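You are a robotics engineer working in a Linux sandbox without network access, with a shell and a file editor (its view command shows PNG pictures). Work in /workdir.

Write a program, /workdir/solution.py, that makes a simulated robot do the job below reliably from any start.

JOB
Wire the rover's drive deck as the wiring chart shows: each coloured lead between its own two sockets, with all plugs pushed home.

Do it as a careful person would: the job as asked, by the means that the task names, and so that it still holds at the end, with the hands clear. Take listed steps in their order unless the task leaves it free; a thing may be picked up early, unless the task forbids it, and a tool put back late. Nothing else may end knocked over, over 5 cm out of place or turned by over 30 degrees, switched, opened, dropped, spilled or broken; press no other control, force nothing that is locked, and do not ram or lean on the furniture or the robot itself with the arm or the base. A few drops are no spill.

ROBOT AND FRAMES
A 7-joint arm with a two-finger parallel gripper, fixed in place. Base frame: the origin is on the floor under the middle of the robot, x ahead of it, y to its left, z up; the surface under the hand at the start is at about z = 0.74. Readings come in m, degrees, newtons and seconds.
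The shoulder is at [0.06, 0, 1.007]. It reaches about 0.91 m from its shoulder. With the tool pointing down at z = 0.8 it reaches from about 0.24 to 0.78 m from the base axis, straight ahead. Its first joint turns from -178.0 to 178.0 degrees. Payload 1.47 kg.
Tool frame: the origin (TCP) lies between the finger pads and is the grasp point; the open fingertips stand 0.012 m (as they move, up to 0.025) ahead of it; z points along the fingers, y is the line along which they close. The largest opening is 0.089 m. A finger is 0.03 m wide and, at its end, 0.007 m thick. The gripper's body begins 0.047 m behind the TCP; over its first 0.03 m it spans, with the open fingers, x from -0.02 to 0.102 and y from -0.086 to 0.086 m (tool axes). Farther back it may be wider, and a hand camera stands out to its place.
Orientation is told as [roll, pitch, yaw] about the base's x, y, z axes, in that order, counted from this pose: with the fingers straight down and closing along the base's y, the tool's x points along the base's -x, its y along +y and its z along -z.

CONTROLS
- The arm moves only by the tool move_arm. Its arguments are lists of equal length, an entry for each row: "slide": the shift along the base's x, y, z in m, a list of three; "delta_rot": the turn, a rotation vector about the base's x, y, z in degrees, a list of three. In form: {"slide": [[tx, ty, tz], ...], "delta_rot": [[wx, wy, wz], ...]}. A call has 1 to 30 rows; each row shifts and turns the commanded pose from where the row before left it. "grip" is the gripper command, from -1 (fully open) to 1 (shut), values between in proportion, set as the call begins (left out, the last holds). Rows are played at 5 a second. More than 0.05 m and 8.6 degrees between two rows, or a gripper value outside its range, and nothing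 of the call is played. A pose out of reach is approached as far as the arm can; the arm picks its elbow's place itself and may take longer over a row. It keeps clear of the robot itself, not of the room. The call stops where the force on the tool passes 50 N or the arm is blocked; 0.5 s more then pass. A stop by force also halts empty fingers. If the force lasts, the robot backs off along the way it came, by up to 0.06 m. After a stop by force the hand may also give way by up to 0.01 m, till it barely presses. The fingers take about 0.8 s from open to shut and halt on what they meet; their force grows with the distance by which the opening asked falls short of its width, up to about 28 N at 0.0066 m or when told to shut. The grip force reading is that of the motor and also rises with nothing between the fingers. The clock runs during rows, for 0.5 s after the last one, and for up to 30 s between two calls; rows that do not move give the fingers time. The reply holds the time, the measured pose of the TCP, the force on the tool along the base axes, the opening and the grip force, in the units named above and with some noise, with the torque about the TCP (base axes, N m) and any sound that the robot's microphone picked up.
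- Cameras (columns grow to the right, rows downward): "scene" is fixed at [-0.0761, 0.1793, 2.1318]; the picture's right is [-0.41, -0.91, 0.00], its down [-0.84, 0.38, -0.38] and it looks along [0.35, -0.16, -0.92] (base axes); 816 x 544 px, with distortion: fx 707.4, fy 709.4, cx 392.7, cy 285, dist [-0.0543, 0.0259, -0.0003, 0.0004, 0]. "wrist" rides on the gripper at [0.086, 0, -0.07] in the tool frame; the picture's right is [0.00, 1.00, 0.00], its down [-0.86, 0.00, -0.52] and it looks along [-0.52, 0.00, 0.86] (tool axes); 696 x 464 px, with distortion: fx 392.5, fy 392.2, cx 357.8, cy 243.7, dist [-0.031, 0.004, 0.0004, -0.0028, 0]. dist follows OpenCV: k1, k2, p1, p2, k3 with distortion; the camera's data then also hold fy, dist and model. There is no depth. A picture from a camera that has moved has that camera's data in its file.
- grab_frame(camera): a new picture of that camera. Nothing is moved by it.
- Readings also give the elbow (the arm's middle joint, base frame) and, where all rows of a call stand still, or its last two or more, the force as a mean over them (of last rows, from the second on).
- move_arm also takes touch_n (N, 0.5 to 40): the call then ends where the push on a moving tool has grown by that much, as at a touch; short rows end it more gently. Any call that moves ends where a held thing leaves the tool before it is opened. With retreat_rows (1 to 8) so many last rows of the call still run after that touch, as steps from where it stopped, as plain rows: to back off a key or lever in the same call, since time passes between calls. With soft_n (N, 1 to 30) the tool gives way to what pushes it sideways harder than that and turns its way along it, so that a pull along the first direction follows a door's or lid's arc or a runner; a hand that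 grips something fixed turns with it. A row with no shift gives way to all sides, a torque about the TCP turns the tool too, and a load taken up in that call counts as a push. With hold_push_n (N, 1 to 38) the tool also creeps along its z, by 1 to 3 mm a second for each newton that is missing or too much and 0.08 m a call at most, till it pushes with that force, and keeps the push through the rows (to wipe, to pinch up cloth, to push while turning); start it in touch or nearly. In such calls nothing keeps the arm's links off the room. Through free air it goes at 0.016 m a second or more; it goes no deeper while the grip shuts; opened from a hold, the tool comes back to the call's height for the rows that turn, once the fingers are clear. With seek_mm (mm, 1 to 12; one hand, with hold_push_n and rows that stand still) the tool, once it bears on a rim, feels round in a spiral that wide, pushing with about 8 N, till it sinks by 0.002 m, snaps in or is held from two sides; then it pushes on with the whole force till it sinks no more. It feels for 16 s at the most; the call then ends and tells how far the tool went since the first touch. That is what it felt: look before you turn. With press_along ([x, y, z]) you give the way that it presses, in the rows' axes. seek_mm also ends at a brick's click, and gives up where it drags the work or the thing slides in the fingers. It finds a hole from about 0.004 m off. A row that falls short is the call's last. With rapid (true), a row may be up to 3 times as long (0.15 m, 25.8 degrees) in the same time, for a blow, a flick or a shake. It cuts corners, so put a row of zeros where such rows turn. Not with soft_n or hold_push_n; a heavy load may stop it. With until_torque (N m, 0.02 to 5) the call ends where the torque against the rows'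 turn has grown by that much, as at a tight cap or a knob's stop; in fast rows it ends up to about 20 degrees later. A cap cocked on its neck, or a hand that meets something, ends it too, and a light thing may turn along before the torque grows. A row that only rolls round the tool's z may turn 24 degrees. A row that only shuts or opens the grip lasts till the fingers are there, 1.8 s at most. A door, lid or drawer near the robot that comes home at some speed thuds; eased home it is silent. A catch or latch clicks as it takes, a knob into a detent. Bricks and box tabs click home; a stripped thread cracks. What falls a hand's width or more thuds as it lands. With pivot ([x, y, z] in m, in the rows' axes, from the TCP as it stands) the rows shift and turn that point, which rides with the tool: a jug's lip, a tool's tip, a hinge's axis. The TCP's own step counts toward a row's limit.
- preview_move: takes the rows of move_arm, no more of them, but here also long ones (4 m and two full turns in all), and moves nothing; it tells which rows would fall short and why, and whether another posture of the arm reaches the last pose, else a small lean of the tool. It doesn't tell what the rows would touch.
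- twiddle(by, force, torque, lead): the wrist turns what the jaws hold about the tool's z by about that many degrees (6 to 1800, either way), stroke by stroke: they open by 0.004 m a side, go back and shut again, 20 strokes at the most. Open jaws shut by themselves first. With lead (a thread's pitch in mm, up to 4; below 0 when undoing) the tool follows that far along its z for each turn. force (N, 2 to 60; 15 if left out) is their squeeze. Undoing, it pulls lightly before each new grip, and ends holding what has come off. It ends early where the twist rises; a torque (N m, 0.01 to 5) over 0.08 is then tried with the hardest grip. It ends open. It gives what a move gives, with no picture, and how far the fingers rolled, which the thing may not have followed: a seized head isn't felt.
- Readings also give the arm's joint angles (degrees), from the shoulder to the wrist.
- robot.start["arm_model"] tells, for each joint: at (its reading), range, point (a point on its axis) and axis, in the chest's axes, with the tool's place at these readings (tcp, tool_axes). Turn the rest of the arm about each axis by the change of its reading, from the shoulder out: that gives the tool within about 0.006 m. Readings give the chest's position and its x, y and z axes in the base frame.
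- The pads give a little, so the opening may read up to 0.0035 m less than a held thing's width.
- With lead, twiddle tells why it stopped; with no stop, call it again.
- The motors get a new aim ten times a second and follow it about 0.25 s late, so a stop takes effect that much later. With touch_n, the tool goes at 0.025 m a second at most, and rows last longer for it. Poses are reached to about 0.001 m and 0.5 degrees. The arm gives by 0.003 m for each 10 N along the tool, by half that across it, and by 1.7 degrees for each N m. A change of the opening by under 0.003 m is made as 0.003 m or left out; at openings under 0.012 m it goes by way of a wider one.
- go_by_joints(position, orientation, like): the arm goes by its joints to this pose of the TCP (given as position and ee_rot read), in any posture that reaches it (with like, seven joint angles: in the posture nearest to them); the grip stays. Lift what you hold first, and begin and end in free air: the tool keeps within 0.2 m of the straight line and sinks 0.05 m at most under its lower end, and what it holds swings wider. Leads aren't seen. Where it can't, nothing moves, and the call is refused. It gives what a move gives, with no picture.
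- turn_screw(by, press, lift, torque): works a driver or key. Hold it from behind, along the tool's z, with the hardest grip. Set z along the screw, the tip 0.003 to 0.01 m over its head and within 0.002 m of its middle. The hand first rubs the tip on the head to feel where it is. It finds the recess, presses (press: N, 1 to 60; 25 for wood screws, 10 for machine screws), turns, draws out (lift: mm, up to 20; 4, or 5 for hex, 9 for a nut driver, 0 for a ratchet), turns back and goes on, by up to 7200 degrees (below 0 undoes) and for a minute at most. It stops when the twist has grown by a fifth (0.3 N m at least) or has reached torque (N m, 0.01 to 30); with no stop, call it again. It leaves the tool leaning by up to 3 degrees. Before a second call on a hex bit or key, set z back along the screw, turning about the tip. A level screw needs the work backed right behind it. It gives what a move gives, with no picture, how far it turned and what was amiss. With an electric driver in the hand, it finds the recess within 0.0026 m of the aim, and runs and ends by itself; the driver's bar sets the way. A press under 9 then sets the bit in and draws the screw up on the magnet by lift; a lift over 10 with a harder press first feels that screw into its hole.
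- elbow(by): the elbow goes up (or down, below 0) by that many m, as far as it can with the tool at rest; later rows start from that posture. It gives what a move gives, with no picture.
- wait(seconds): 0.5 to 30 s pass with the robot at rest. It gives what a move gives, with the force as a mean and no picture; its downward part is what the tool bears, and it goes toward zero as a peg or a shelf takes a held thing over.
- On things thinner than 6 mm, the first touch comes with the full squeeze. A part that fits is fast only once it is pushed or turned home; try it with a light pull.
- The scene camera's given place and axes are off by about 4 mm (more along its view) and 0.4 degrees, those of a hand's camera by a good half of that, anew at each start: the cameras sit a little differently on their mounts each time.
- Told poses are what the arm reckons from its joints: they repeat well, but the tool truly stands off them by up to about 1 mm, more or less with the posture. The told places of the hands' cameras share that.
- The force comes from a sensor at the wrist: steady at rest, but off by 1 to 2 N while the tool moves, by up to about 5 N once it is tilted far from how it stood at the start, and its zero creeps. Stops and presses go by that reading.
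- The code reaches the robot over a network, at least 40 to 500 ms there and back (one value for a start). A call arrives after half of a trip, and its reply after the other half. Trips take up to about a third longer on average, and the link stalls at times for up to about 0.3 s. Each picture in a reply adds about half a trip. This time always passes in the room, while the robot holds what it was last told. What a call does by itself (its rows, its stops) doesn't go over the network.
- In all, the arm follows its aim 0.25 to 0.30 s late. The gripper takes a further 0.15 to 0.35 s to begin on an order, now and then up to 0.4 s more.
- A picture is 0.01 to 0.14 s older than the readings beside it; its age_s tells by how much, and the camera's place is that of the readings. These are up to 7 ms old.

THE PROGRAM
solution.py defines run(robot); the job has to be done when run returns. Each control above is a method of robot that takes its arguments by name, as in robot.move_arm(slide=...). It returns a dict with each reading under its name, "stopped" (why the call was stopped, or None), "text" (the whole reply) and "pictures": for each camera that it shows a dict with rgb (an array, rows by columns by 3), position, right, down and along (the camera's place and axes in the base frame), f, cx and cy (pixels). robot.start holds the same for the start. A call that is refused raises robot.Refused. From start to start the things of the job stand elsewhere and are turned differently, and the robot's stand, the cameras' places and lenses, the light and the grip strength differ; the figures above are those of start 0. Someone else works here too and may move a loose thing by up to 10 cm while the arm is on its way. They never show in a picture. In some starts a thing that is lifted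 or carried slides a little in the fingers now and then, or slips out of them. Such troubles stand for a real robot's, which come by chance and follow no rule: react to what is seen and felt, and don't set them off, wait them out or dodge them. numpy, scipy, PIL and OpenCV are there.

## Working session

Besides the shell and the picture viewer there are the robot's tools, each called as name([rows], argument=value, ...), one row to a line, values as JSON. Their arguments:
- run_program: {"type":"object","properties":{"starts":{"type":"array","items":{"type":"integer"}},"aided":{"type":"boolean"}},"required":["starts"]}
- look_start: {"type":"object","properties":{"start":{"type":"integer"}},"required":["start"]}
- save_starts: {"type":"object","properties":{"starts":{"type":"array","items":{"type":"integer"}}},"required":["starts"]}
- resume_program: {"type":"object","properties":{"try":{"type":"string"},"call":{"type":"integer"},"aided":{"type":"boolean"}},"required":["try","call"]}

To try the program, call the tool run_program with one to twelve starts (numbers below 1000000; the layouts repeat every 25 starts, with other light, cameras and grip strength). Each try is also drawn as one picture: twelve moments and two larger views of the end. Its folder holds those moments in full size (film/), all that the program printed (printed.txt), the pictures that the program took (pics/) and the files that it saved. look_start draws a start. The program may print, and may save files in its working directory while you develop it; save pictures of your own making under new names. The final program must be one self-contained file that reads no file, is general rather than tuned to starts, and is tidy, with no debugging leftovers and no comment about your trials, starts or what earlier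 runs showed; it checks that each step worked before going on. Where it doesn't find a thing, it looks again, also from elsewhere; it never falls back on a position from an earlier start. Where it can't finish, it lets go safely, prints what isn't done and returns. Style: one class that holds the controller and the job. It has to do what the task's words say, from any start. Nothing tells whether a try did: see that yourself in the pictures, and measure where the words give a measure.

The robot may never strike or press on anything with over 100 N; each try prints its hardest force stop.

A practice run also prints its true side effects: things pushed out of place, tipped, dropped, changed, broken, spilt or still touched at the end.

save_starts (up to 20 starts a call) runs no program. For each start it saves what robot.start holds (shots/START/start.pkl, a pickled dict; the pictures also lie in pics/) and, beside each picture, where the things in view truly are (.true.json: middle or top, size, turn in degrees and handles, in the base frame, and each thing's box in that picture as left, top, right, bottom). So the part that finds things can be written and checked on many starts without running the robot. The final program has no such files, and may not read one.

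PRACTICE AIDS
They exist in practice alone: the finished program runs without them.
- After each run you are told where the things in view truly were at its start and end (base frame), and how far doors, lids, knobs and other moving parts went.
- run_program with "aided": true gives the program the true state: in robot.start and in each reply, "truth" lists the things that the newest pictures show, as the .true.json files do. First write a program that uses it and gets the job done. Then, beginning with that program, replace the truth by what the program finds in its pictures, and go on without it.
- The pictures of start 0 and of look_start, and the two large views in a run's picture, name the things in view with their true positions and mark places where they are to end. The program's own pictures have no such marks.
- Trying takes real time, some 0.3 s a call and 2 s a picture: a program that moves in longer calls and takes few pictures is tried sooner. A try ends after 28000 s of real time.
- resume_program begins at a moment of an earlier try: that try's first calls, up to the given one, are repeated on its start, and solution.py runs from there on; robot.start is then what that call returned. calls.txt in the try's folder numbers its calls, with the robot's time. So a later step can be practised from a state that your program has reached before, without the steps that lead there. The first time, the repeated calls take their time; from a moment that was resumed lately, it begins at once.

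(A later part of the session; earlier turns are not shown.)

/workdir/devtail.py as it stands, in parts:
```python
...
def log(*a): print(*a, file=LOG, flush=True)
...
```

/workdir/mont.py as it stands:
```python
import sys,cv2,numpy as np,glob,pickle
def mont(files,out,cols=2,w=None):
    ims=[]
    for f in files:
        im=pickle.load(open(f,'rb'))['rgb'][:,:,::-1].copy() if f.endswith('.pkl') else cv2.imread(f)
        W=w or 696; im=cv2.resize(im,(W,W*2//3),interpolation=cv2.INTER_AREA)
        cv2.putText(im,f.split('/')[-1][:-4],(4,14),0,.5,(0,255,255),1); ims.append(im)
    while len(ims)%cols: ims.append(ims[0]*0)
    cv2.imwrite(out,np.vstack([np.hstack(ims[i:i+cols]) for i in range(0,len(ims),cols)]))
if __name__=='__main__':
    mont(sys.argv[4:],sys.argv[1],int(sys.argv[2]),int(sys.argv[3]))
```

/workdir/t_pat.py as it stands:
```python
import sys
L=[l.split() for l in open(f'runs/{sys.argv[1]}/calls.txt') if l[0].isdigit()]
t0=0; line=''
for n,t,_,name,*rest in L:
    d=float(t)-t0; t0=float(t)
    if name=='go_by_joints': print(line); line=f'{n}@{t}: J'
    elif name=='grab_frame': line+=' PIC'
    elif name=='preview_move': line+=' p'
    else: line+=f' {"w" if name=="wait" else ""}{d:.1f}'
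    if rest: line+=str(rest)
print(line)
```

```bash
cd /workdir && sed -n '529,592p;814,945p' runs/042_start160/log.txt | grep -vE "^\s+[0-9]+ t.*(hold=|grip=0.4151 )" | cut -c1-190
```

```text
wire_end [orange] call 423
unplug [6] call 423
  425 t837 mo30 grip=0.3251 [0.4262 -0.0297 0.9518] [-27.9 -0.4000] F [-0.7, 0.4, -0.4] M [-0.06, -0.07, 0.02] 0.03 0.0 J [-12, -19, 7, 138, 3, 61, 21] 
  426 t839 mo5 grip=0.3251 [0.4282 -0.0356 0.8468] [-35.2 0.1000] F [-0.6, 0.1, -0.2] M [-0.01, -0.06, 0.02] 0.03 0.1 J  
  427 t841 mo2 touc=12 [0.4269 -0.0353 0.8075] [-35.8 0.0000] F [-0.7, 0.2, 0.5] M [-0.02, -0.06, 0.03] 0.03 0.0 J  
  428 t843 mo1 grip=1.0000 [0.4271 -0.0348 0.8079] [-35.8 0.0000] F [0.1, 1.9, 0.6] M [0.04, -0.08, 0.02] 0.016 27.8 J  
  429 t845 mo7  [0.4269 -0.0350 0.8111] [-35.2 0.2000] F [7.6, 4.8, -16.3] M [0.15, -0.5, -0.03] 0.016 27.9 J  
  430 t846 mo2  [0.4262 -0.0382 0.8590] [-35.2 -0.2000] F [-0.5, 0.2, -0.8] M [-0.01, -0.06, 0.01] 0.016 27.8 J  heard: pop
disentangle [] call 430
  431 t850 mo3 touc=4 [0.4267 -0.0382 0.9315] [-35.7 -0.3000] F [-0.8, 0.1, -0.7] M [-0.02, -0.09, 0.02] 0.016 28.1 J  
bring_first [6] call 431
 lay_ways -> [91.9 95.9 87.9 107.9]
  433 t856 mo30  [0.4231 0.0029 0.8753] [-88.8 67.1] F [-0.5, 0.8, -2.9] M [-0.44, -0.01, 0.1] 0.016 28.0 J [-9, 21, 44, 130, -60, 97, 157] 
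  434 t859 mo9  [0.4232 -0.0348 0.8622] [-95.0 4.2] F [-0.7, 0.1, -1.1] M [-0.03, -0.08, 0.02] 0.016 27.4 J  
plug_in [6] call 434
   pic 65 believed [-4.   0.  21.5] a0 off-vertical 4
set_in [[0.4240 -0.0328 0.7719] -95.0 4.2] call 435
  436 t860 mo2  [0.4240 -0.0339 0.8344] [-95.0 3.6] F [-0.7, 0.3, -0.4] M [-0.05, -0.08, 0.02] 0.016 27.9 J  
  437 t862 mo2 touc=6 [0.4239 -0.0337 0.8193] [-94.9 4.1] F [-0.5, 0.2, -0.6] M [-0.04, -0.05, 0.02] 0.016 27.7 J  
rock_home [-95.0 9] call 438
 set_in -> True
push_fully [[0.4240 -0.0328 0.7719]] call 439
  443 t884 mo3  [0.4207 -0.0337 0.8382] [-94.5 3.0] F [-0.7, 0.2, -0.8] M [-0.04, -0.06, 0.02] 0.026 0.0 J  
disentangle [] call 443
  444 t890 mo5 touc=4 [0.4157 -0.1035 0.9313] [-94.7 9.8] F [-0.7, 0.1, -0.9] M [-0.04, -0.08, 0.04] 0.026 0.0 J  
  445 t892 mo4  [0.4161 -0.1040 1.0115] [-94.7 9.8] F [-0.8, 0.2, -1.2] M [-0.07, -0.09, 0.04] 0.026 0.1 J  
wire_end [orange] call 445
take [orange] call 445
  446 t896 go0  [0.4845 0.2191 1.1687] [90.1 18.0] F [-1.0, 0.4, -0.1] M [-0.05, -0.12, -0.03] 0.026 0.1 J [28, -4, -9, 91, 16, 87, -71] 
   pic 66 
 find_plugs -> [[[0.4122 0.1487 0.7470 7.2 -0.0122 -0.0012]] shot]
   pic 67 
   refit True [0.4165 0.1563 0.7748 11.2 5.7 -3.9] 0.3s
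   pic 68 
   refit True [0.4152 0.1497 0.7606 -3.3 38.8 16.3] 0.5s
take !! the plug is out of reach
wire_end !! the plug is out of reach
wire_end [orange] call 453
take [orange] call 453
disentangle [] call 453
  454 t910 mo4 touc=4 [0.4696 0.1663 0.9316] [11.1 40.2] F [0.4, 0.3, 0.2] M [-0.05, 0.08, 0.01] 0.026 0.1 J  
  455 t911 mo4  [0.4694 0.1666 1.0116] [11.1 30.0] F [0.1, 0.1, 0.1] M [-0.01, 0.04, 0.02] 0.026 0.1 J  
  456 t914 go0  [0.4840 0.2192 1.1686] [90.1 18.0] F [-1.0, 0.3, 0.3] M [-0.04, -0.11, -0.03] 0.026 0.1 J [31, -4, -12, 91, 16, 87, -71] 
   pic 69 
 find_plugs -> [[[0.4128 0.1492 0.7470 7.1 -0.0116 -0.0011]] shot]
   pic 70 
   refit True [0.4167 0.1567 0.7748 11.1 6.9 -4.1] 0.4s
   pic 71 
   refit True [0.4148 0.1519 0.7651 -4.9 42.2 15.3] 0.7s
  465 t926 mo9 grip=0.3852 [0.4084 0.1523 0.8601] [-4.8 29.8] F [0.4, 0.4, -0.3] M [-0.04, 0.05, 0.0] 0.026 0.1 J  
   pic 72 
   refit True [0.4154 0.1512 0.7628 -9.3 45.7 25.0] 0.5s
take !! the plug is out of reach
wire_end !! the plug is out of reach
wire_end [blue] call 466
wire_end [orange] call 642
unplug [6] call 642
  644 t1236 mo21 grip=0.3251 [0.4223 -0.0424 0.8455] [-94.6 -12.2] F [-1.2, 0.7, 0.4] M [-0.08, -0.13, -0.02] 0.03 0.0 J [35, -10, -47, 147, 7, 42, 78] 
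  645 t1238 mo2 touc=12 [0.4227 -0.0417 0.8055] [-94.1 -12.0] F [-1.3, 0.8, 0.8] M [-0.1, -0.11, -0.03] 0.03 0.0 J  
  646 t1240 mo1 grip=1.0000 [0.4230 -0.0418 0.8058] [-94.3 -11.9] F [-0.1, 0.2, 1.0] M [-0.08, -0.12, -0.03] 0.016 27.8 J  
  647 t1242 mo7  [0.4228 -0.0415 0.8178] [-94.3 -12.1] F [-0.9, 0.7, 0.0] M [-0.07, -0.1, -0.02] 0.016 27.9 J  heard: pop
  648 t1243 mo2  [0.4239 -0.0423 0.8506] [-94.3 -12.1] F [-1.1, 0.6, 0.1] M [-0.08, -0.14, -0.01] 0.016 27.8 J  
disentangle [] call 648
  649 t1247 mo3 touc=4 [0.4236 -0.0423 0.9320] [-94.7 -12.1] F [-1.0, 0.4, -0.1] M [-0.05, -0.14, 0.0] 0.016 28.2 J  
bring_first [6] call 649
 lay_ways -> [127.9 107.9 103.9 99.9]
  651 t1254 mo30  [0.4062 -0.0130 0.8738] [-74.3 41.1] F [-0.6, 0.3, -2.2] M [-0.22, -0.11, 0.09] 0.016 27.7 J [16, -12, 4, 152, -51, 56, 130] 
  652 t1256 mo10  [0.4201 -0.0375 0.8594] [-125.2 -7.9] F [-1.0, 0.5, -0.2] M [-0.06, -0.12, 0.02] 0.016 27.6 J  
plug_in [6] call 652
   pic 101 believed [-3.8  0.  21.5] a12 off-vertical 4
set_in [[0.4239 -0.0336 0.7716] -125.2 -7.9] call 653
  654 t1258 mo2  [0.4211 -0.0381 0.8330] [-125.2 -7.8] F [-0.9, 0.5, -0.1] M [-0.07, -0.11, 0.01] 0.016 27.9 J  
  655 t1259 mo2 touc=6 [0.4208 -0.0373 0.8187] [-125.1 -8.3] F [-0.9, 0.3, 0.0] M [-0.04, -0.11, 0.02] 0.016 27.7 J  
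rock_home [-125.2 14] call 656
 set_in -> True
push_fully [[0.4239 -0.0336 0.7716]] call 657
  661 t1276 mo3  [0.4155 -0.0402 0.8343] [-123.9 -11.6] F [-0.7, 0.5, 0.1] M [-0.06, -0.1, 0.0] 0.026 0.1 J  
disentangle [] call 661
  662 t1280 mo5 touc=4 [0.3896 -0.0789 0.8712] [-123.6 -1.3000] F [-1.0, 1.0, -0.5] M [-0.06, -0.15, 0.04] 0.026 0.0 J  stopped in row 3: the force on the tool changed by as much as was aske
  663 t1283 mo3 touc=8 [0.4154 -0.0411 0.8335] [-124.1 -11.0] F [-1.0, 0.3, 0.3] M [-0.03, -0.13, 0.01] 0.026 0.2 J  
  664 t1288 mo4 touc=4 [0.4152 -0.0401 0.9317] [-124.1 -11.5] F [-0.8, 0.5, -0.2] M [-0.05, -0.11, 0.0] 0.026 0.1 J  
  665 t1290 mo4  [0.4148 -0.0398 1.0120] [-123.7 -11.7] F [-0.7, 0.5, 0.1] M [-0.06, -0.09, 0.0] 0.026 0.0 J  
wire_end [orange] call 665
take [orange] call 665
  666 t1294 go0  [0.4837 0.2188 1.1684] [89.9 18.0] F [-1.0, 0.6, 0.0] M [-0.09, -0.13, -0.01] 0.026 0.1 J [32, -4, -13, 91, 16, 86, -71] 
   pic 102 
 find_plugs -> [[[0.3287 0.0946 0.7507 235.5 10.9 32.9]] shot]
   pic 103 
   refit True [0.3325 0.0974 0.7629 229.7 8.8 -34.7] 1.2s
take !! the plug is out of reach
wire_end !! the plug is out of reach
wire_end [orange] call 671
take [orange] call 671
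  672 t1305 mo5  [0.2274 0.1589 1.0115] [-124.3 25.0] F [-1.4, 0.5, -1.5] M [-0.15, -0.13, 0.13] 0.026 0.1 J  
  673 t1310 go0  [0.4841 0.2186 1.1686] [90.0 17.9] F [-1.3, 0.7, 0.5] M [-0.12, -0.17, -0.03] 0.026 0.0 J [22, -4, -3, 91, 17, 87, -71] 
   pic 104 
 find_plugs -> [[[0.3284 0.0948 0.7506 233.9 10.1 32.4]] shot]
   pic 105 
   refit True [0.3323 0.0974 0.7603 253.9 7.6 32.3] 1.1s
take !! the plug is out of reach
wire_end !! the plug is out of reach
wire_end [orange] call 678
take [orange] call 678
  679 t1322 mo4  [0.4250 0.0228 1.0111] [-125.7 25.0] F [-1.5, 0.5, -1.4] M [-0.14, -0.14, 0.13] 0.026 0.1 J  
  680 t1327 go0  [0.4839 0.2190 1.1688] [90.1 18.0] F [-1.3, 0.8, 0.3] M [-0.12, -0.16, -0.02] 0.026 0.1 J [22, -4, -3, 91, 17, 87, -71] 
   pic 106 
 find_plugs -> [[[0.3286 0.0950 0.7508 239.1 12.7 28.7]] shot]
   pic 107 
   refit True [0.3324 0.0975 0.7624 229.7 7.6 -32.6] 1.3s
take !! the plug is out of reach
wire_end !! the plug is out of reach
wire_end [orange] call 685
unplug [6] call 685
  687 t1340 mo12 grip=0.3251 [0.4188 -0.0403 0.8456] [-123.4 -11.7] F [-1.1, 0.7, 0.2] M [-0.09, -0.15, -0.01] 0.03 0.2 J  
  688 t1342 mo2 touc=12 [0.4191 -0.0404 0.8053] [-123.4 -12.1] F [-1.1, 0.7, 0.7] M [-0.1, -0.11, -0.02] 0.03 0.0 J  
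  689 t1344 mo1 grip=1.0000 [0.4187 -0.0405 0.8055] [-123.3 -12.1] F [-2.9, 1.6, 0.6] M [-0.07, -0.05, 0.01] 0.016 28.0 J  
  690 t1346 mo8  [0.4213 -0.0400 0.8187] [-123.4 -12.1] F [-0.9, 0.5, 0.2] M [-0.08, -0.11, 0.01] 0.016 28.1 J  heard: pop
  691 t1348 mo2  [0.4177 -0.0406 0.8498] [-123.9 -12.0] F [-1.1, 0.6, 0.0] M [-0.08, -0.12, -0.01] 0.016 27.7 J  
disentangle [] call 691
  692 t1352 mo3 touc=4 [0.4182 -0.0408 0.9319] [-123.9 -12.0] F [-1.1, 0.5, 0.0] M [-0.07, -0.13, -0.01] 0.016 28.1 J  
bring_first [6] call 692
 lay_ways -> [107.9 103.9 99.9 111.9]
  694 t1359 mo30  [0.4150 -0.0070 0.8749] [-85.5 45.3] F [-0.9, 0.5, -2.3] M [-0.26, -0.09, 0.12] 0.016 27.7 J [-31, -4, 53, 143, -45, 65, 136] 
  695 t1361 mo10  [0.4213 -0.0385 0.8600] [-125.0 -7.9] F [-1.2, 0.8, -0.1] M [-0.11, -0.16, 0.01] 0.016 27.6 J  
plug_in [6] call 695
   pic 108 believed [-3.8  0.  21.5] a12 off-vertical 4
set_in [[0.4237 -0.0324 0.7722] -125.0 -7.9] call 696
  697 t1363 mo2  [0.4204 -0.0361 0.8333] [-124.9 -7.8] F [-1.1, 0.4, -0.1] M [-0.03, -0.15, 0.01] 0.016 27.9 J  
  698 t1364 mo2 touc=6 [0.4216 -0.0369 0.8191] [-125.4 -8.4] F [-1.1, 0.8, 0.1] M [-0.09, -0.15, 0.0] 0.016 27.8 J  
 set_in -> True
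push_fully [[0.4237 -0.0324 0.7722]] call 699
  703 t1381 mo3  [0.4164 -0.0383 0.8362] [-124.0 -11.0] F [-1.1, 0.7, -0.1] M [-0.08, -0.14, -0.01] 0.026 0.0 J  
disentangle [] call 703
  704 t1384 mo5 touc=4 [0.3917 -0.0747 0.8709] [-123.8 -2.1] F [-0.9, 0.7, -0.4] M [-0.05, -0.13, 0.03] 0.026 0.1 J  stopped in row 3: the force on the tool changed by as much as was asked; 
  705 t1387 mo3 touc=8 [0.4156 -0.0385 0.8362] [-123.9 -10.8] F [-1.0, 0.6, 0.2] M [-0.08, -0.13, 0.0] 0.026 0.1 J  
  706 t1392 mo4 touc=4 [0.4167 -0.0380 0.9315] [-123.9 -10.8] F [-1.0, 0.6, 0.1] M [-0.07, -0.14, 0.0] 0.026 0.0 J  
  707 t1393 mo4  [0.4171 -0.0378 1.0112] [-123.8 -10.8] F [-1.0, 0.8, -0.2] M [-0.09, -0.15, -0.01] 0.026 0.1 J  
wire_end [orange] call 707
take [orange] call 707
  708 t1398 go0  [0.4840 0.2189 1.1687] [89.9 17.9] F [-1.6, 0.9, 0.0] M [-0.12, -0.22, -0.04] 0.026 0.0 J [24, -4, -4, 91, 17, 87, -71] 
   pic 109 
 find_plugs -> [[[0.4234 0.1453 0.7487 145.7 -9.5 3.0]] shot]
   pic 110 
   refit True [0.4257 0.1485 0.7617 173.6 54.8 19.5] 0.8s
take !! the plug is out of reach
wire_end !! the plug is out of reach
wire_end [orange] call 712
take [orange] call 712
  713 t1404 mo5  [0.4969 0.2401 1.0124] [146.0 30.0] F [-2.3, 1.4, -0.3] M [-0.16, -0.27, 0.02] 0.026 0.1 J  
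  714 t1406 go0  [0.4838 0.2182 1.1685] [89.9 17.9] F [-1.2, 1.1, 0.1] M [-0.15, -0.16, -0.04] 0.026 0.0 J [24, -4, -5, 92, 16, 86, -71] 
   pic 111 
 find_plugs -> [[[0.4233 0.1453 0.7485 146.2 -8.9 1.5]] shot]
   pic 112 
   refit True [0.4258 0.1484 0.7615 173.8 55.0 18.6] 0.7s
take !! the plug is out of reach
wire_end !! the plug is out of reach
wire_end [orange] call 718
take [orange] call 718
  719 t1412 mo5  [0.4958 0.2421 1.0130] [146.6 29.8] F [-2.2, 1.3, -0.5] M [-0.13, -0.24, 0.02] 0.026 0.0 J  
  720 t1414 go0  [0.4835 0.2183 1.1685] [90.0 18.0] F [-1.3, 1.0, 0.4] M [-0.14, -0.16, -0.03] 0.026 0.1 J [31, -4, -11, 92, 16, 86, -71] 
   pic 113 
 find_plugs -> [[[0.4234 0.1452 0.7486 145.8 -9.8 1.6]] shot]
   pic 114 
   refit True [0.4259 0.1484 0.7621 173.6 54.9 18.3] 0.9s
take !! the plug is out of reach
wire_end !! the plug is out of reach
wire_end [orange] call 724
unplug [6] call 724
  726 t1426 mo30 grip=0.3251 [0.4349 0.0168 0.9520] [-68.6 -5.3] F [-1.3, 0.8, -0.2] M [-0.12, -0.18, 0.03] 0.03 0.0 J [11, -16, -10, 136, 3, 62, 68] 
```

```bash
cd /workdir && python3 mont.py v/a.png 3 620 runs/042_start160/q058.png runs/042_start160/q065.png runs/042_start160/q068.png runs/042_start160/q101.png runs/042_start160/q103.png runs/042_start160/q110.png
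```

```text
(no output)
```

View /workdir/v/a.png

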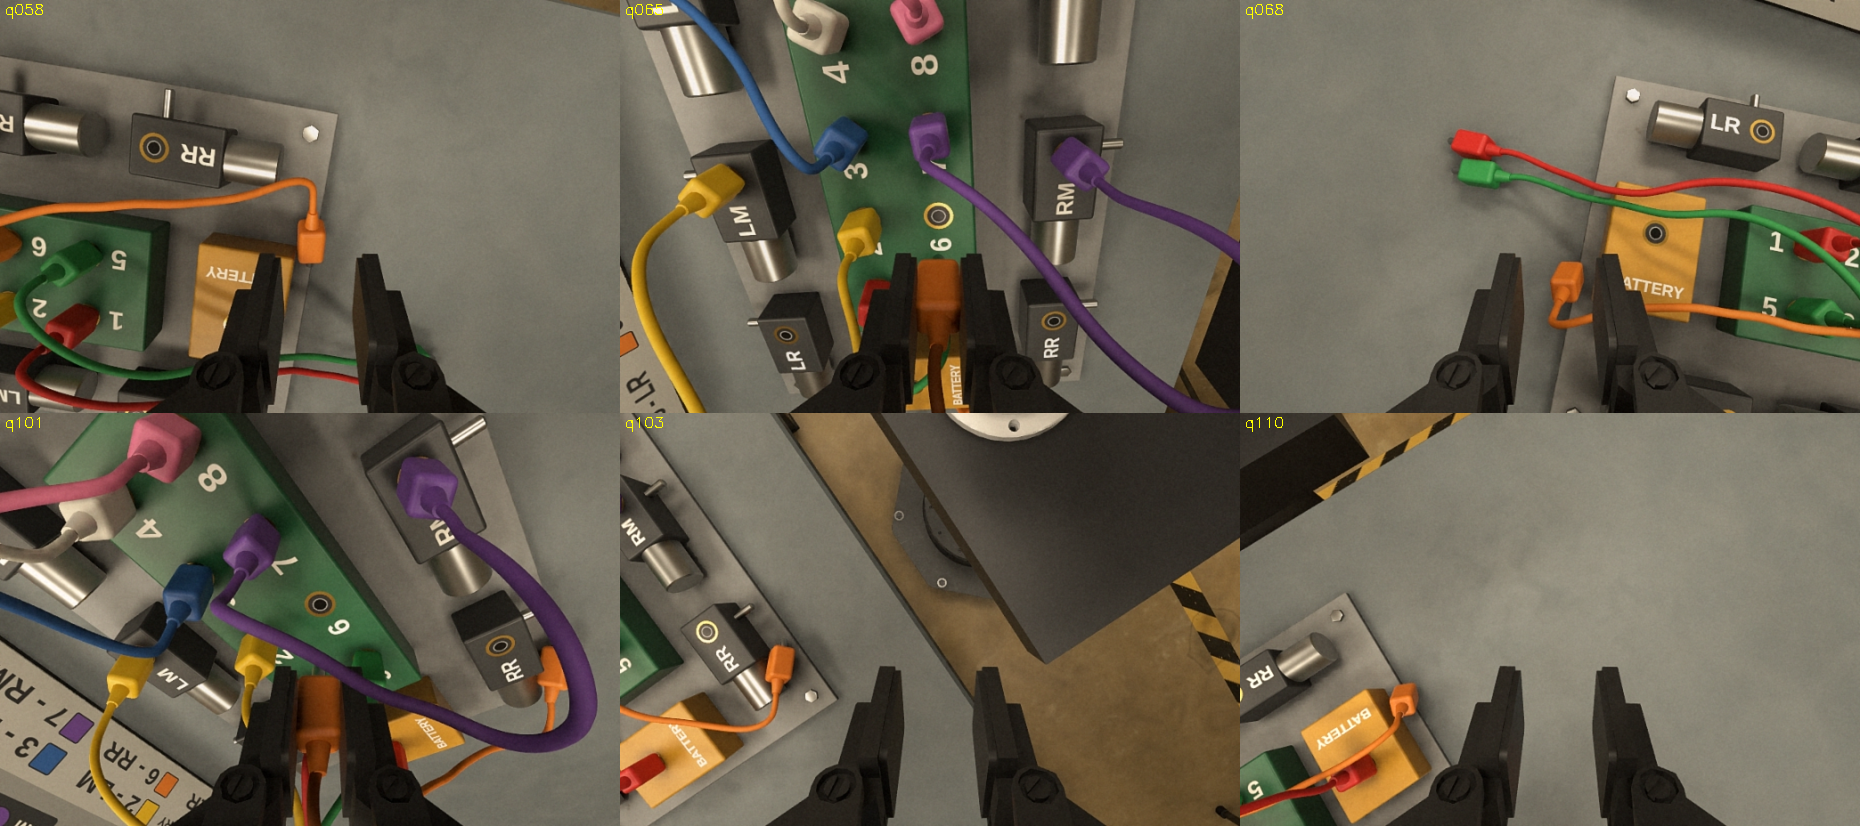

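```bash
cd /workdir && cat > t_roll.py <<'E'
import glob,re,numpy as np
wrap=lambda a:(a+180)%360-180
rows=[]
for f in sorted(glob.glob('runs/0[2-4]*_start*/log.txt')):
    if int(f[5:8])<24: continue
    L=open(f).read().split('\n'); first={}; col=None; done=set()
    for i,l in enumerate(L):
        if l.startswith('wire_end ['): col=l[10:l.index(']')]
        if l.startswith('bring_first ['):
            name=l[13:l.index(']')]
            j=next((k for k in range(i,min(i+30,len(L))) if L[k].startswith('plug_in [')),None)
            if j is None: continue
            yaw=float(re.search(r'\] \[(\S+) \S+\] F',next(x for x in L[j::-1] if '] F [' in x))[1])
            first[col]=(name,yaw)
        if l.startswith('bring_second [') and col in first and col not in done:
            done.add(col)
            fit=next((x for x in L[i::-1] if 'refit' in x)); v=[float(x) for x in re.search(r'\[(.*?)\]',fit)[1].split()]
            op=float(re.search(r'\] (0\.0\d+) [\d.]+ J',next(x for x in L[i::-1] if '] F [' in x))[1])
            name,yaw=first[col]
            rows.append((name,round(wrap(yaw+180-v[3])),round(v[5]),round(v[4]),round(v[2]*1000),op,round(v[3]),f[5:-8]))
for n in '12345678':
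    R=sorted(r for r in rows if r[0]==n)
    print(n,len(R),'edge',sum(r[5]>.0175 for r in R))
    if any(r[5]>.0175 for r in R): print('   ',' '.join(f"{r[1]}/{r[2]}/{r[4]}{'E' if r[5]>.0175 else ''}" for r in R))
E
python3 t_roll.py
```

```text
1 60 edge 0
2 60 edge 3
    -4/-2/752 5/-9/755 7/-4/755 9/-4/756 10/-4/752 10/-4/753 11/-1/752 12/-1/754 15/-7/753 17/-5/751 18/-6/751 18/-5/751 19/-5/753 20/-4/753 20/2/752 21/0/754 22/-5/753 22/-5/754 22/-5/753 23/-4/754 23/0/754 24/-6/753 24/-6/753 24/-5/754 24/-5/754 24/-3/753 25/-6/753 25/0/754 26/-6/754 26/-5/753 26/-4/754 28/-6/753 28/-6/753 28/-4/753 29/-6/752 29/-6/754 30/-5/752 30/-4/752 32/-6/754 34/-7/754 34/-6/753 34/-6/754 34/-5/754 35/3/752 37/-6/753 38/-5/755 38/-4/755 38/-4/754 40/0/752 42/-18/756 42/0/754 44/17/753 45/-6/755 45/25/754E 50/-26/757 57/-36/757E 60/4/753 67/6/756 73/27/753E 75/-4/753
3 60 edge 5
    -91/22/756E -86/24/754E -85/3/750 -83/-33/755E -82/-48/754E -64/-1/750 -62/0/751 -61/-4/753 -61/0/752 -61/23/757E -51/3/750 -50/4/754 -49/1/752 -47/3/751 -35/4/752 -33/3/754 -31/0/748 -30/0/748 -29/1/749 -29/4/752 -28/0/748 -28/1/748 -27/3/750 -27/3/752 -26/0/748 -26/3/749 -25/0/748 -25/0/748 -25/4/751 -24/0/749 -24/2/749 -24/4/750 -23/4/750 -22/0/750 -17/0/748 -16/0/748 -16/3/752 -10/4/750 -7/1/750 -6/1/750 -5/2/750 -2/2/752 9/1/752 17/1/749 23/0/748 25/1/750 26/0/748 37/3/751 39/1/751 41/2/752 43/1/749 44/1/751 45/0/751 46/0/751 46/1/751 48/2/749 49/1/752 49/1/752 50/2/748 61/1/751
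4 60 edge 0
5 60 edge 1
    -88/-10/750 -85/2/750 -84/-8/751 -83/-4/750 -82/2/750 -82/2/749 -82/2/753 -81/3/750 -81/3/750 -78/2/750 -78/2/750 -76/2/750 -76/20/752 -74/2/750 -74/2/750 -74/3/752 -70/-4/750 -70/2/751 -69/3/752 -69/4/752 -68/0/748 -67/2/754 -64/-3/760 -64/2/751 -63/3/751 -61/2/749 -61/3/752 -61/3/753 -61/4/749 -58/3/751 -58/3/752 -58/4/751 -53/0/748 -52/2/750 -50/2/752 -49/3/751 -46/4/753 -44/2/751 -44/2/752 -44/2/751 -40/-28/756E -33/3/750 -22/3/752 -20/3/753 -12/-1/751 -12/-1/752 -11/-2/752 -11/4/752 -8/-2/751 -5/-2/752 -2/2/751 1/-1/750 1/-1/752 3/-2/752 7/0/748 7/2/752 25/-1/750 104/-2/750 104/2/752 111/-1/748
6 60 edge 10
    -76/-4/754 -75/-4/754 -62/-4/756 -62/-3/753 -62/-2/754 -27/0/748 -19/0/748 -9/0/747 -8/0/748 -8/0/749 1/-2/751 2/-3/750 11/-3/753 16/-5/751 16/-3/754 27/5/753 31/2/751 35/2/750 37/0/752 38/-2/752 38/1/750 38/1/752 38/2/753 39/-6/754 44/-4/754 44/-4/753 44/1/752 46/-5/752 46/-4/751 46/-4/751 47/-5/751 47/-5/753 48/-3/753 48/2/752 50/-5/751 51/-20/758 51/-5/752 52/-4/751 53/-4/752 53/1/754 55/6/749 56/-3/751 57/2/753 58/-5/751 61/-18/755E 61/-6/751 64/-4/752 64/-1/753 66/-37/754E 66/-35/758E 66/-18/756E 67/-38/755E 69/-43/756E 69/-4/752 69/20/754E 71/-8/750 72/-42/756E 76/-51/754E 77/-22/756 79/-36/756E
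7 60 edge 0
8 60 edge 0
```

```bash
cd /workdir && python3 t_pat.py 038_start138 | sed -n '10,18p' | cut -c1-420; ls runs/038_start138/pics | grep png | awk -F_ '$1>=255 && $1<=400' | tr '\n' ' '
```

```text
164@276.2: J PIC p p p 4.2 PIC p 1.6 PIC p 1.2 2.0 1.2 1.0 p 6.7 3.0 PIC 1.1 1.4 6.4 2.0 1.5 1.7 1.3 1.8
191@318.9: J PIC p p p 4.8 PIC p 2.3 PIC p 1.2 2.8 1.4 1.7 p 7.4 3.0 PIC 1.1 1.4 5.6 2.0 1.4 1.7 1.2 2.5
218@365.2: J PIC p p p 3.6 PIC p 1.6 PIC p 2.0 2.0 1.2 2.6 1.2 1.2 2.3
236@387.2: J PIC p p p 3.4 PIC p 1.6 PIC p 1.3 2.1 1.4 1.2 p 6.6 6.3 PIC 1.2 1.4 2.0 13.6 2.0 2.2 1.2 1.6 16.8 1.9 2.0 1.4 1.8 1.2 1.8
270@469.2: J PIC p 2.5 PIC p 1.4 PIC p 1.2 2.1 1.4 1.0 p 3.2 PIC 1.1 1.4 7.5 2.1 2.0 1.4 2.1 1.8 1.0 1.4 1.6 4.8 1.0 1.4 12.4 2.0 1.2 2.0 1.4 1.1 2.0 2.0 1.4 1.4 4.7 1.6 3.7 p 6.6 2.2 PIC 1.1 1.4 12.1 2.0 1.0 2.0 1.2 2.1 1.9 2.0 1.4 1.6 4.7 1.0 1.5 13.2 2.0 2.0 1.6 2.0 1.9 2.0 1.4 1.4 4.7 1.6 3.6 p 6.7 2.6 1.9 1.2 1.3 2.0
351@653.5: J PIC p 2.6 PIC p 2.3 PIC p 2.0 1.7 3.4 3.5 1.6 1.8
366@677.3: J PIC p 2.7 PIC p 2.2 PIC p 1.2 1.7 3.4 3.5 2.0 1.8
381@699.7: J PIC p 2.6 PIC p 2.3 PIC p 1.4 1.7 3.6 3.6 1.6 p 6.2 2.4 1.6 2.5 1.0 2.7 1.6
403@739.2: J PIC p 3.2 PIC p 2.3 PIC p 1.4 2.0 1.2 1.2 p 4.9 PIC 1.2 1.4 8.1 1.4 1.2 1.0 1.2 2.0 1.4 1.7 1.3 5.7 2.2
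255_wrist.png 260_wrist.png 263_wrist.png 274_wrist.png 279_wrist.png 282_wrist.png 292_wrist.png 311_wrist.png 314_wrist.png 317_wrist.png 326_wrist.png 359_wrist.png 398_wrist.png 
```

```bash
cd /workdir && d=runs/038_start138/pics; python3 mont.py v/a.png 3 620 $d/274_wrist.png $d/279_wrist.png $d/282_wrist.png $d/311_wrist.png $d/326_wrist.png $d/359_wrist.png; ls $d | grep png | head -80 | tr '\n' ' '
```

```text
000_scene.png 000_wrist.png 002_wrist.png 005_wrist.png 007_wrist.png 010_wrist.png 012_wrist.png 015_wrist.png 017_wrist.png 021_wrist.png 023_wrist.png 026_wrist.png 031_wrist.png 035_wrist.png 046_wrist.png 059_wrist.png 065_wrist.png 069_wrist.png 080_wrist.png 099_wrist.png 1003_wrist.png 1006_wrist.png 1016_wrist.png 1020_wrist.png 1023_wrist.png 1033_wrist.png 1036_wrist.png 1040_wrist.png 1058_wrist.png 105_wrist.png 1071_wrist.png 1074_wrist.png 1077_wrist.png 1080_wrist.png 1088_wrist.png 108_wrist.png 1104_wrist.png 1106_wrist.png 1108_wrist.png 1111_wrist.png 1114_wrist.png 1116_wrist.png 1118_wrist.png 1121_wrist.png 1124_wrist.png 1126_wrist.png 1128_wrist.png 1131_wrist.png 1142_wrist.png 1160_wrist.png 1162_wrist.png 1164_wrist.png 1167_wrist.png 1170_wrist.png 1172_wrist.png 1174_wrist.png 1177_wrist.png 1180_wrist.png 1182_wrist.png 1184_wrist.png 1187_wrist.png 1198_wrist.png 119_wrist.png 1210_wrist.png 1212_wrist.png 1214_wrist.png 1217_wrist.png 1220_wrist.png 1229_wrist.png 1269_wrist.png 1271_wrist.png 1273_wrist.png 135_wrist.png 141_wrist.png 144_wrist.png 154_wrist.png 166_wrist.png 171_wrist.png 174_wrist.png 184_wrist.png 
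```

View /workdir/v/a.png

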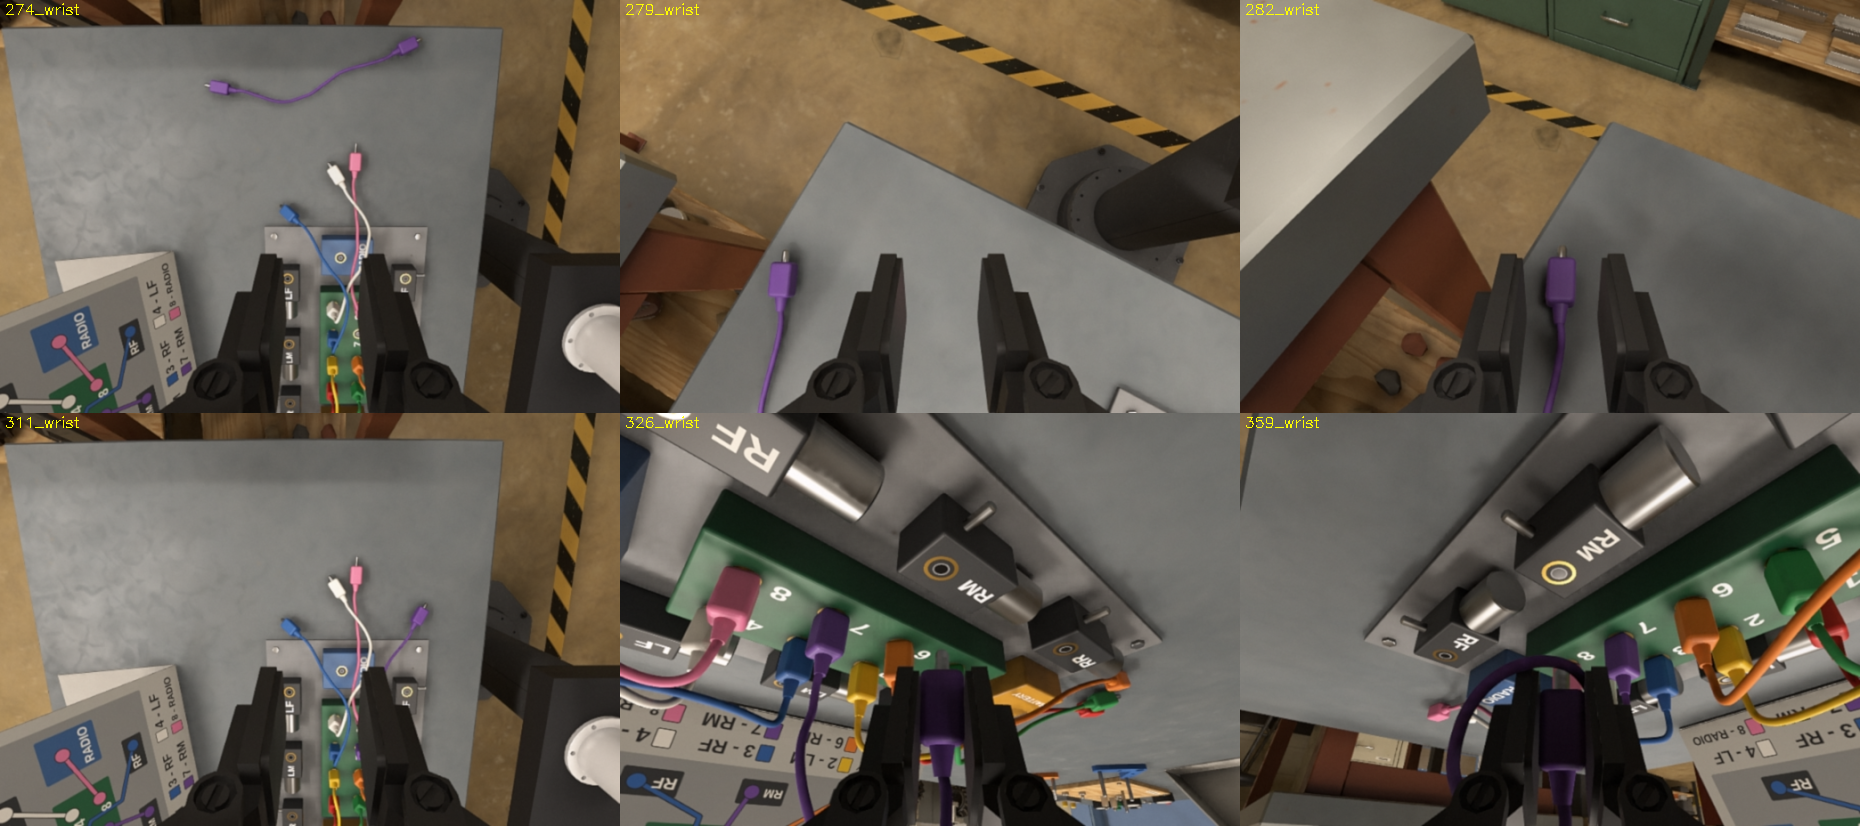

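```bash
cd /workdir && cat m2.py; echo ------; cat m_deep.py; echo ------; cat m_push.py; echo -----; cat ed.py; grep -n "clearance(" src/*.py | cut -c1-170
```

```text
def restore(robot, f):
    w = Dev(Spy(robot)); q = pickle.load(open('/workdir/runs/' + f, 'rb'))
    w.mount, w.white, w.deck, w.skew, w.chart, w.seated = [q[k] for k in ('mount', 'white', 'deck', 'skew', 'chart', 'seated')]; w.found_deck = True
    w.held = SimpleNamespace(**q['held']) if q['held'] else None
    w.plan = {'red': ('1', 'BATTERY'), 'orange': ('6', 'RR'), 'yellow': ('2', 'LM'), 'green': ('5', 'LR'), 'blue': ('3', 'RF'), 'purple': ('7', 'RM'), 'pink': ('8', 'RADIO'), 'white': ('4', 'LF')}
    return w
def run(robot):
    w = restore(robot, '018_start0/q034.pkl'); w.held.tip[1] = 0; w.held.tip[0] += .0007
    _, yaw, tilt = w.pose
    mouth = w.socket('2'); log(mouth)
    for off in [(0, 0), (.002, 0), (0, -.003), (-.003, .002), (.003, .003), (0, .0055), (-.007, 0)]:
        log('offset', off)
        landing = w.carrying(mouth + (*off, .003), yaw, tilt)
        w.fly(raised(landing, .008), landing, step=.02)
        w.press(9, [STILL] * 3, seek_mm=7)
        log(w.state['text'].replace('\n', '|')[-330:])
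        w.look()
        log('tip', (w.tcp + w.axes @ w.held.tip - mouth) * 1000)
        w.press(2, [STILL] * 4, soft_n=1)
        w.fly(raised(w.pose, .015))
    landing = w.carrying(mouth + (.002, .002, .003), yaw, tilt)
    w.fly(raised(landing, .008), landing, step=.02)
    try: w.press(30, [STILL] * 3, seek_mm=7, soft_n=1)
    except robot.Refused as e:
        log('refused', e); w.press(30, [STILL] * 3, seek_mm=7)
    log(w.state['text'].replace('\n', '|')[-330:]); w.look()
    w.press(2, [STILL] * 4, soft_n=1)
    for i in range(14):
        w.play([UP * .001, STILL, STILL])
    w.look()
------
def run(robot):
    w = Dev(Spy(robot))
    def truth(what):
        r = w.listen(robot.grab_frame(camera='wrist'))
        T = [x for x in r['truth'] if x['name'] == 'white plug']
        print(what, w.tcp.round(4), np.round(w.pose[1:], 1), w.force, w.state['opening'], [(x['centre'], x.get('tilt')) for x in T][:1], w.heard, [l for l in r['text'].split('\n') if 'heard' in l])
    w.press(28, [STILL] * 3, seek_mm=6, soft_n=1); print('seek', w.tcp, w.heard, w.state['stopped'])
    w.press(35, [STILL] * 7, soft_n=1); truth('35')
    w.press(30, [STILL] * 7, soft_n=1); truth('pushed 30')
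    w.press(30, [STILL] * 7, soft_n=1); truth('pushed 30')
    w.press(2, [STILL] * 4, soft_n=1); truth('eased')
    w.spread(AJAR); truth('open')
    w.move(raised(w.pose, .035), step=.02); truth('up')
------
def run(robot):
    w = Dev(Spy(robot))
    mouth = np.array({65: [.4171, -.0769, .7722], 57: [.5553, .1039, .7721]}[START])
    def show(what):
        g = robot.grab_frame(camera='wrist')
        print(what, w.tcp, np.round(w.pose[1:], 1), w.force, w.state['moment'], [(x['centre'], x.get('tilt')) for x in g.get('truth') or [] if 'plug' in x['name'] and np.linalg.norm(np.array(x['centre']) - mouth) < .03])
    show('start')
    ahead = heading(w.pose[1])
    w.press(25, [STILL] * 6); show('stiff')
    for d in (-1, -1, -1, -1, 1, 1, 1):
        w.press(25, [d * .001 * ahead] + [STILL] * 2); show(f'shift {d}')
    w.press(2, [STILL] * 4, soft_n=1); show('ease')
    w.spread(AJAR)
    show('open')
-----
import re
def sub(f, a, b):
    f = 'src/' + f if '/' not in f and not f.startswith('dev') else f
    s = open(f).read(); assert s.count(a) == 1, (f, a, s.count(a)); open(f, 'w').write(s.replace(a, b))
def meth(f, name, new):
    f = 'src/' + f
    s = open(f).read()
    m = re.search(r'\n    def %s\(self.*?(?=\n\n    def |\n\n    # |\n\n    @|\n\n\ndef |\n*\Z)' % name, s, re.S); assert m, name
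    open(f, 'w').write(s[:m.start()] + '\n' + new.strip('\n') + s[m.end():])
A, B, C, D, E = 'a_geo.py', 'b_see.py', 'c_arm.py', 'd_job.py', 'e_run.py'
src/c_arm.py:99:        if any(self.clearance(*pose, skip) < 0 for pose in self.path(goals, .06, 15)[1:]):
src/c_arm.py:130:            if min(self.clearance(*pose) for pose in goals) > 0:
src/c_arm.py:213:    def clearance(self, place, yaw, tilt, skip=None):
src/d_job.py:88:                and min(self.clearance(*grasp.pose), spare_reach(*grasp.pose)) > 0)
src/d_job.py:247:                if tilt > -36 and min(min(self.clearance(*pose), spare_reach(*pose)) for pose in poses) > 0:
src/d_job.py:266:                    + 1000 * max(0, .01 - min(self.clearance(*grasp.pose) + .009, spare_reach(*grasp.pose)))
src/d_job.py:343:            if self.clearance(*raised(down, .004)) > 0 and self.passable(goals):
src/d_job.py:510:            goals = self.clearance(*pose, name) > 0 and self.route(raised(pose, OVER_LEADS), pose, skip=name)
```

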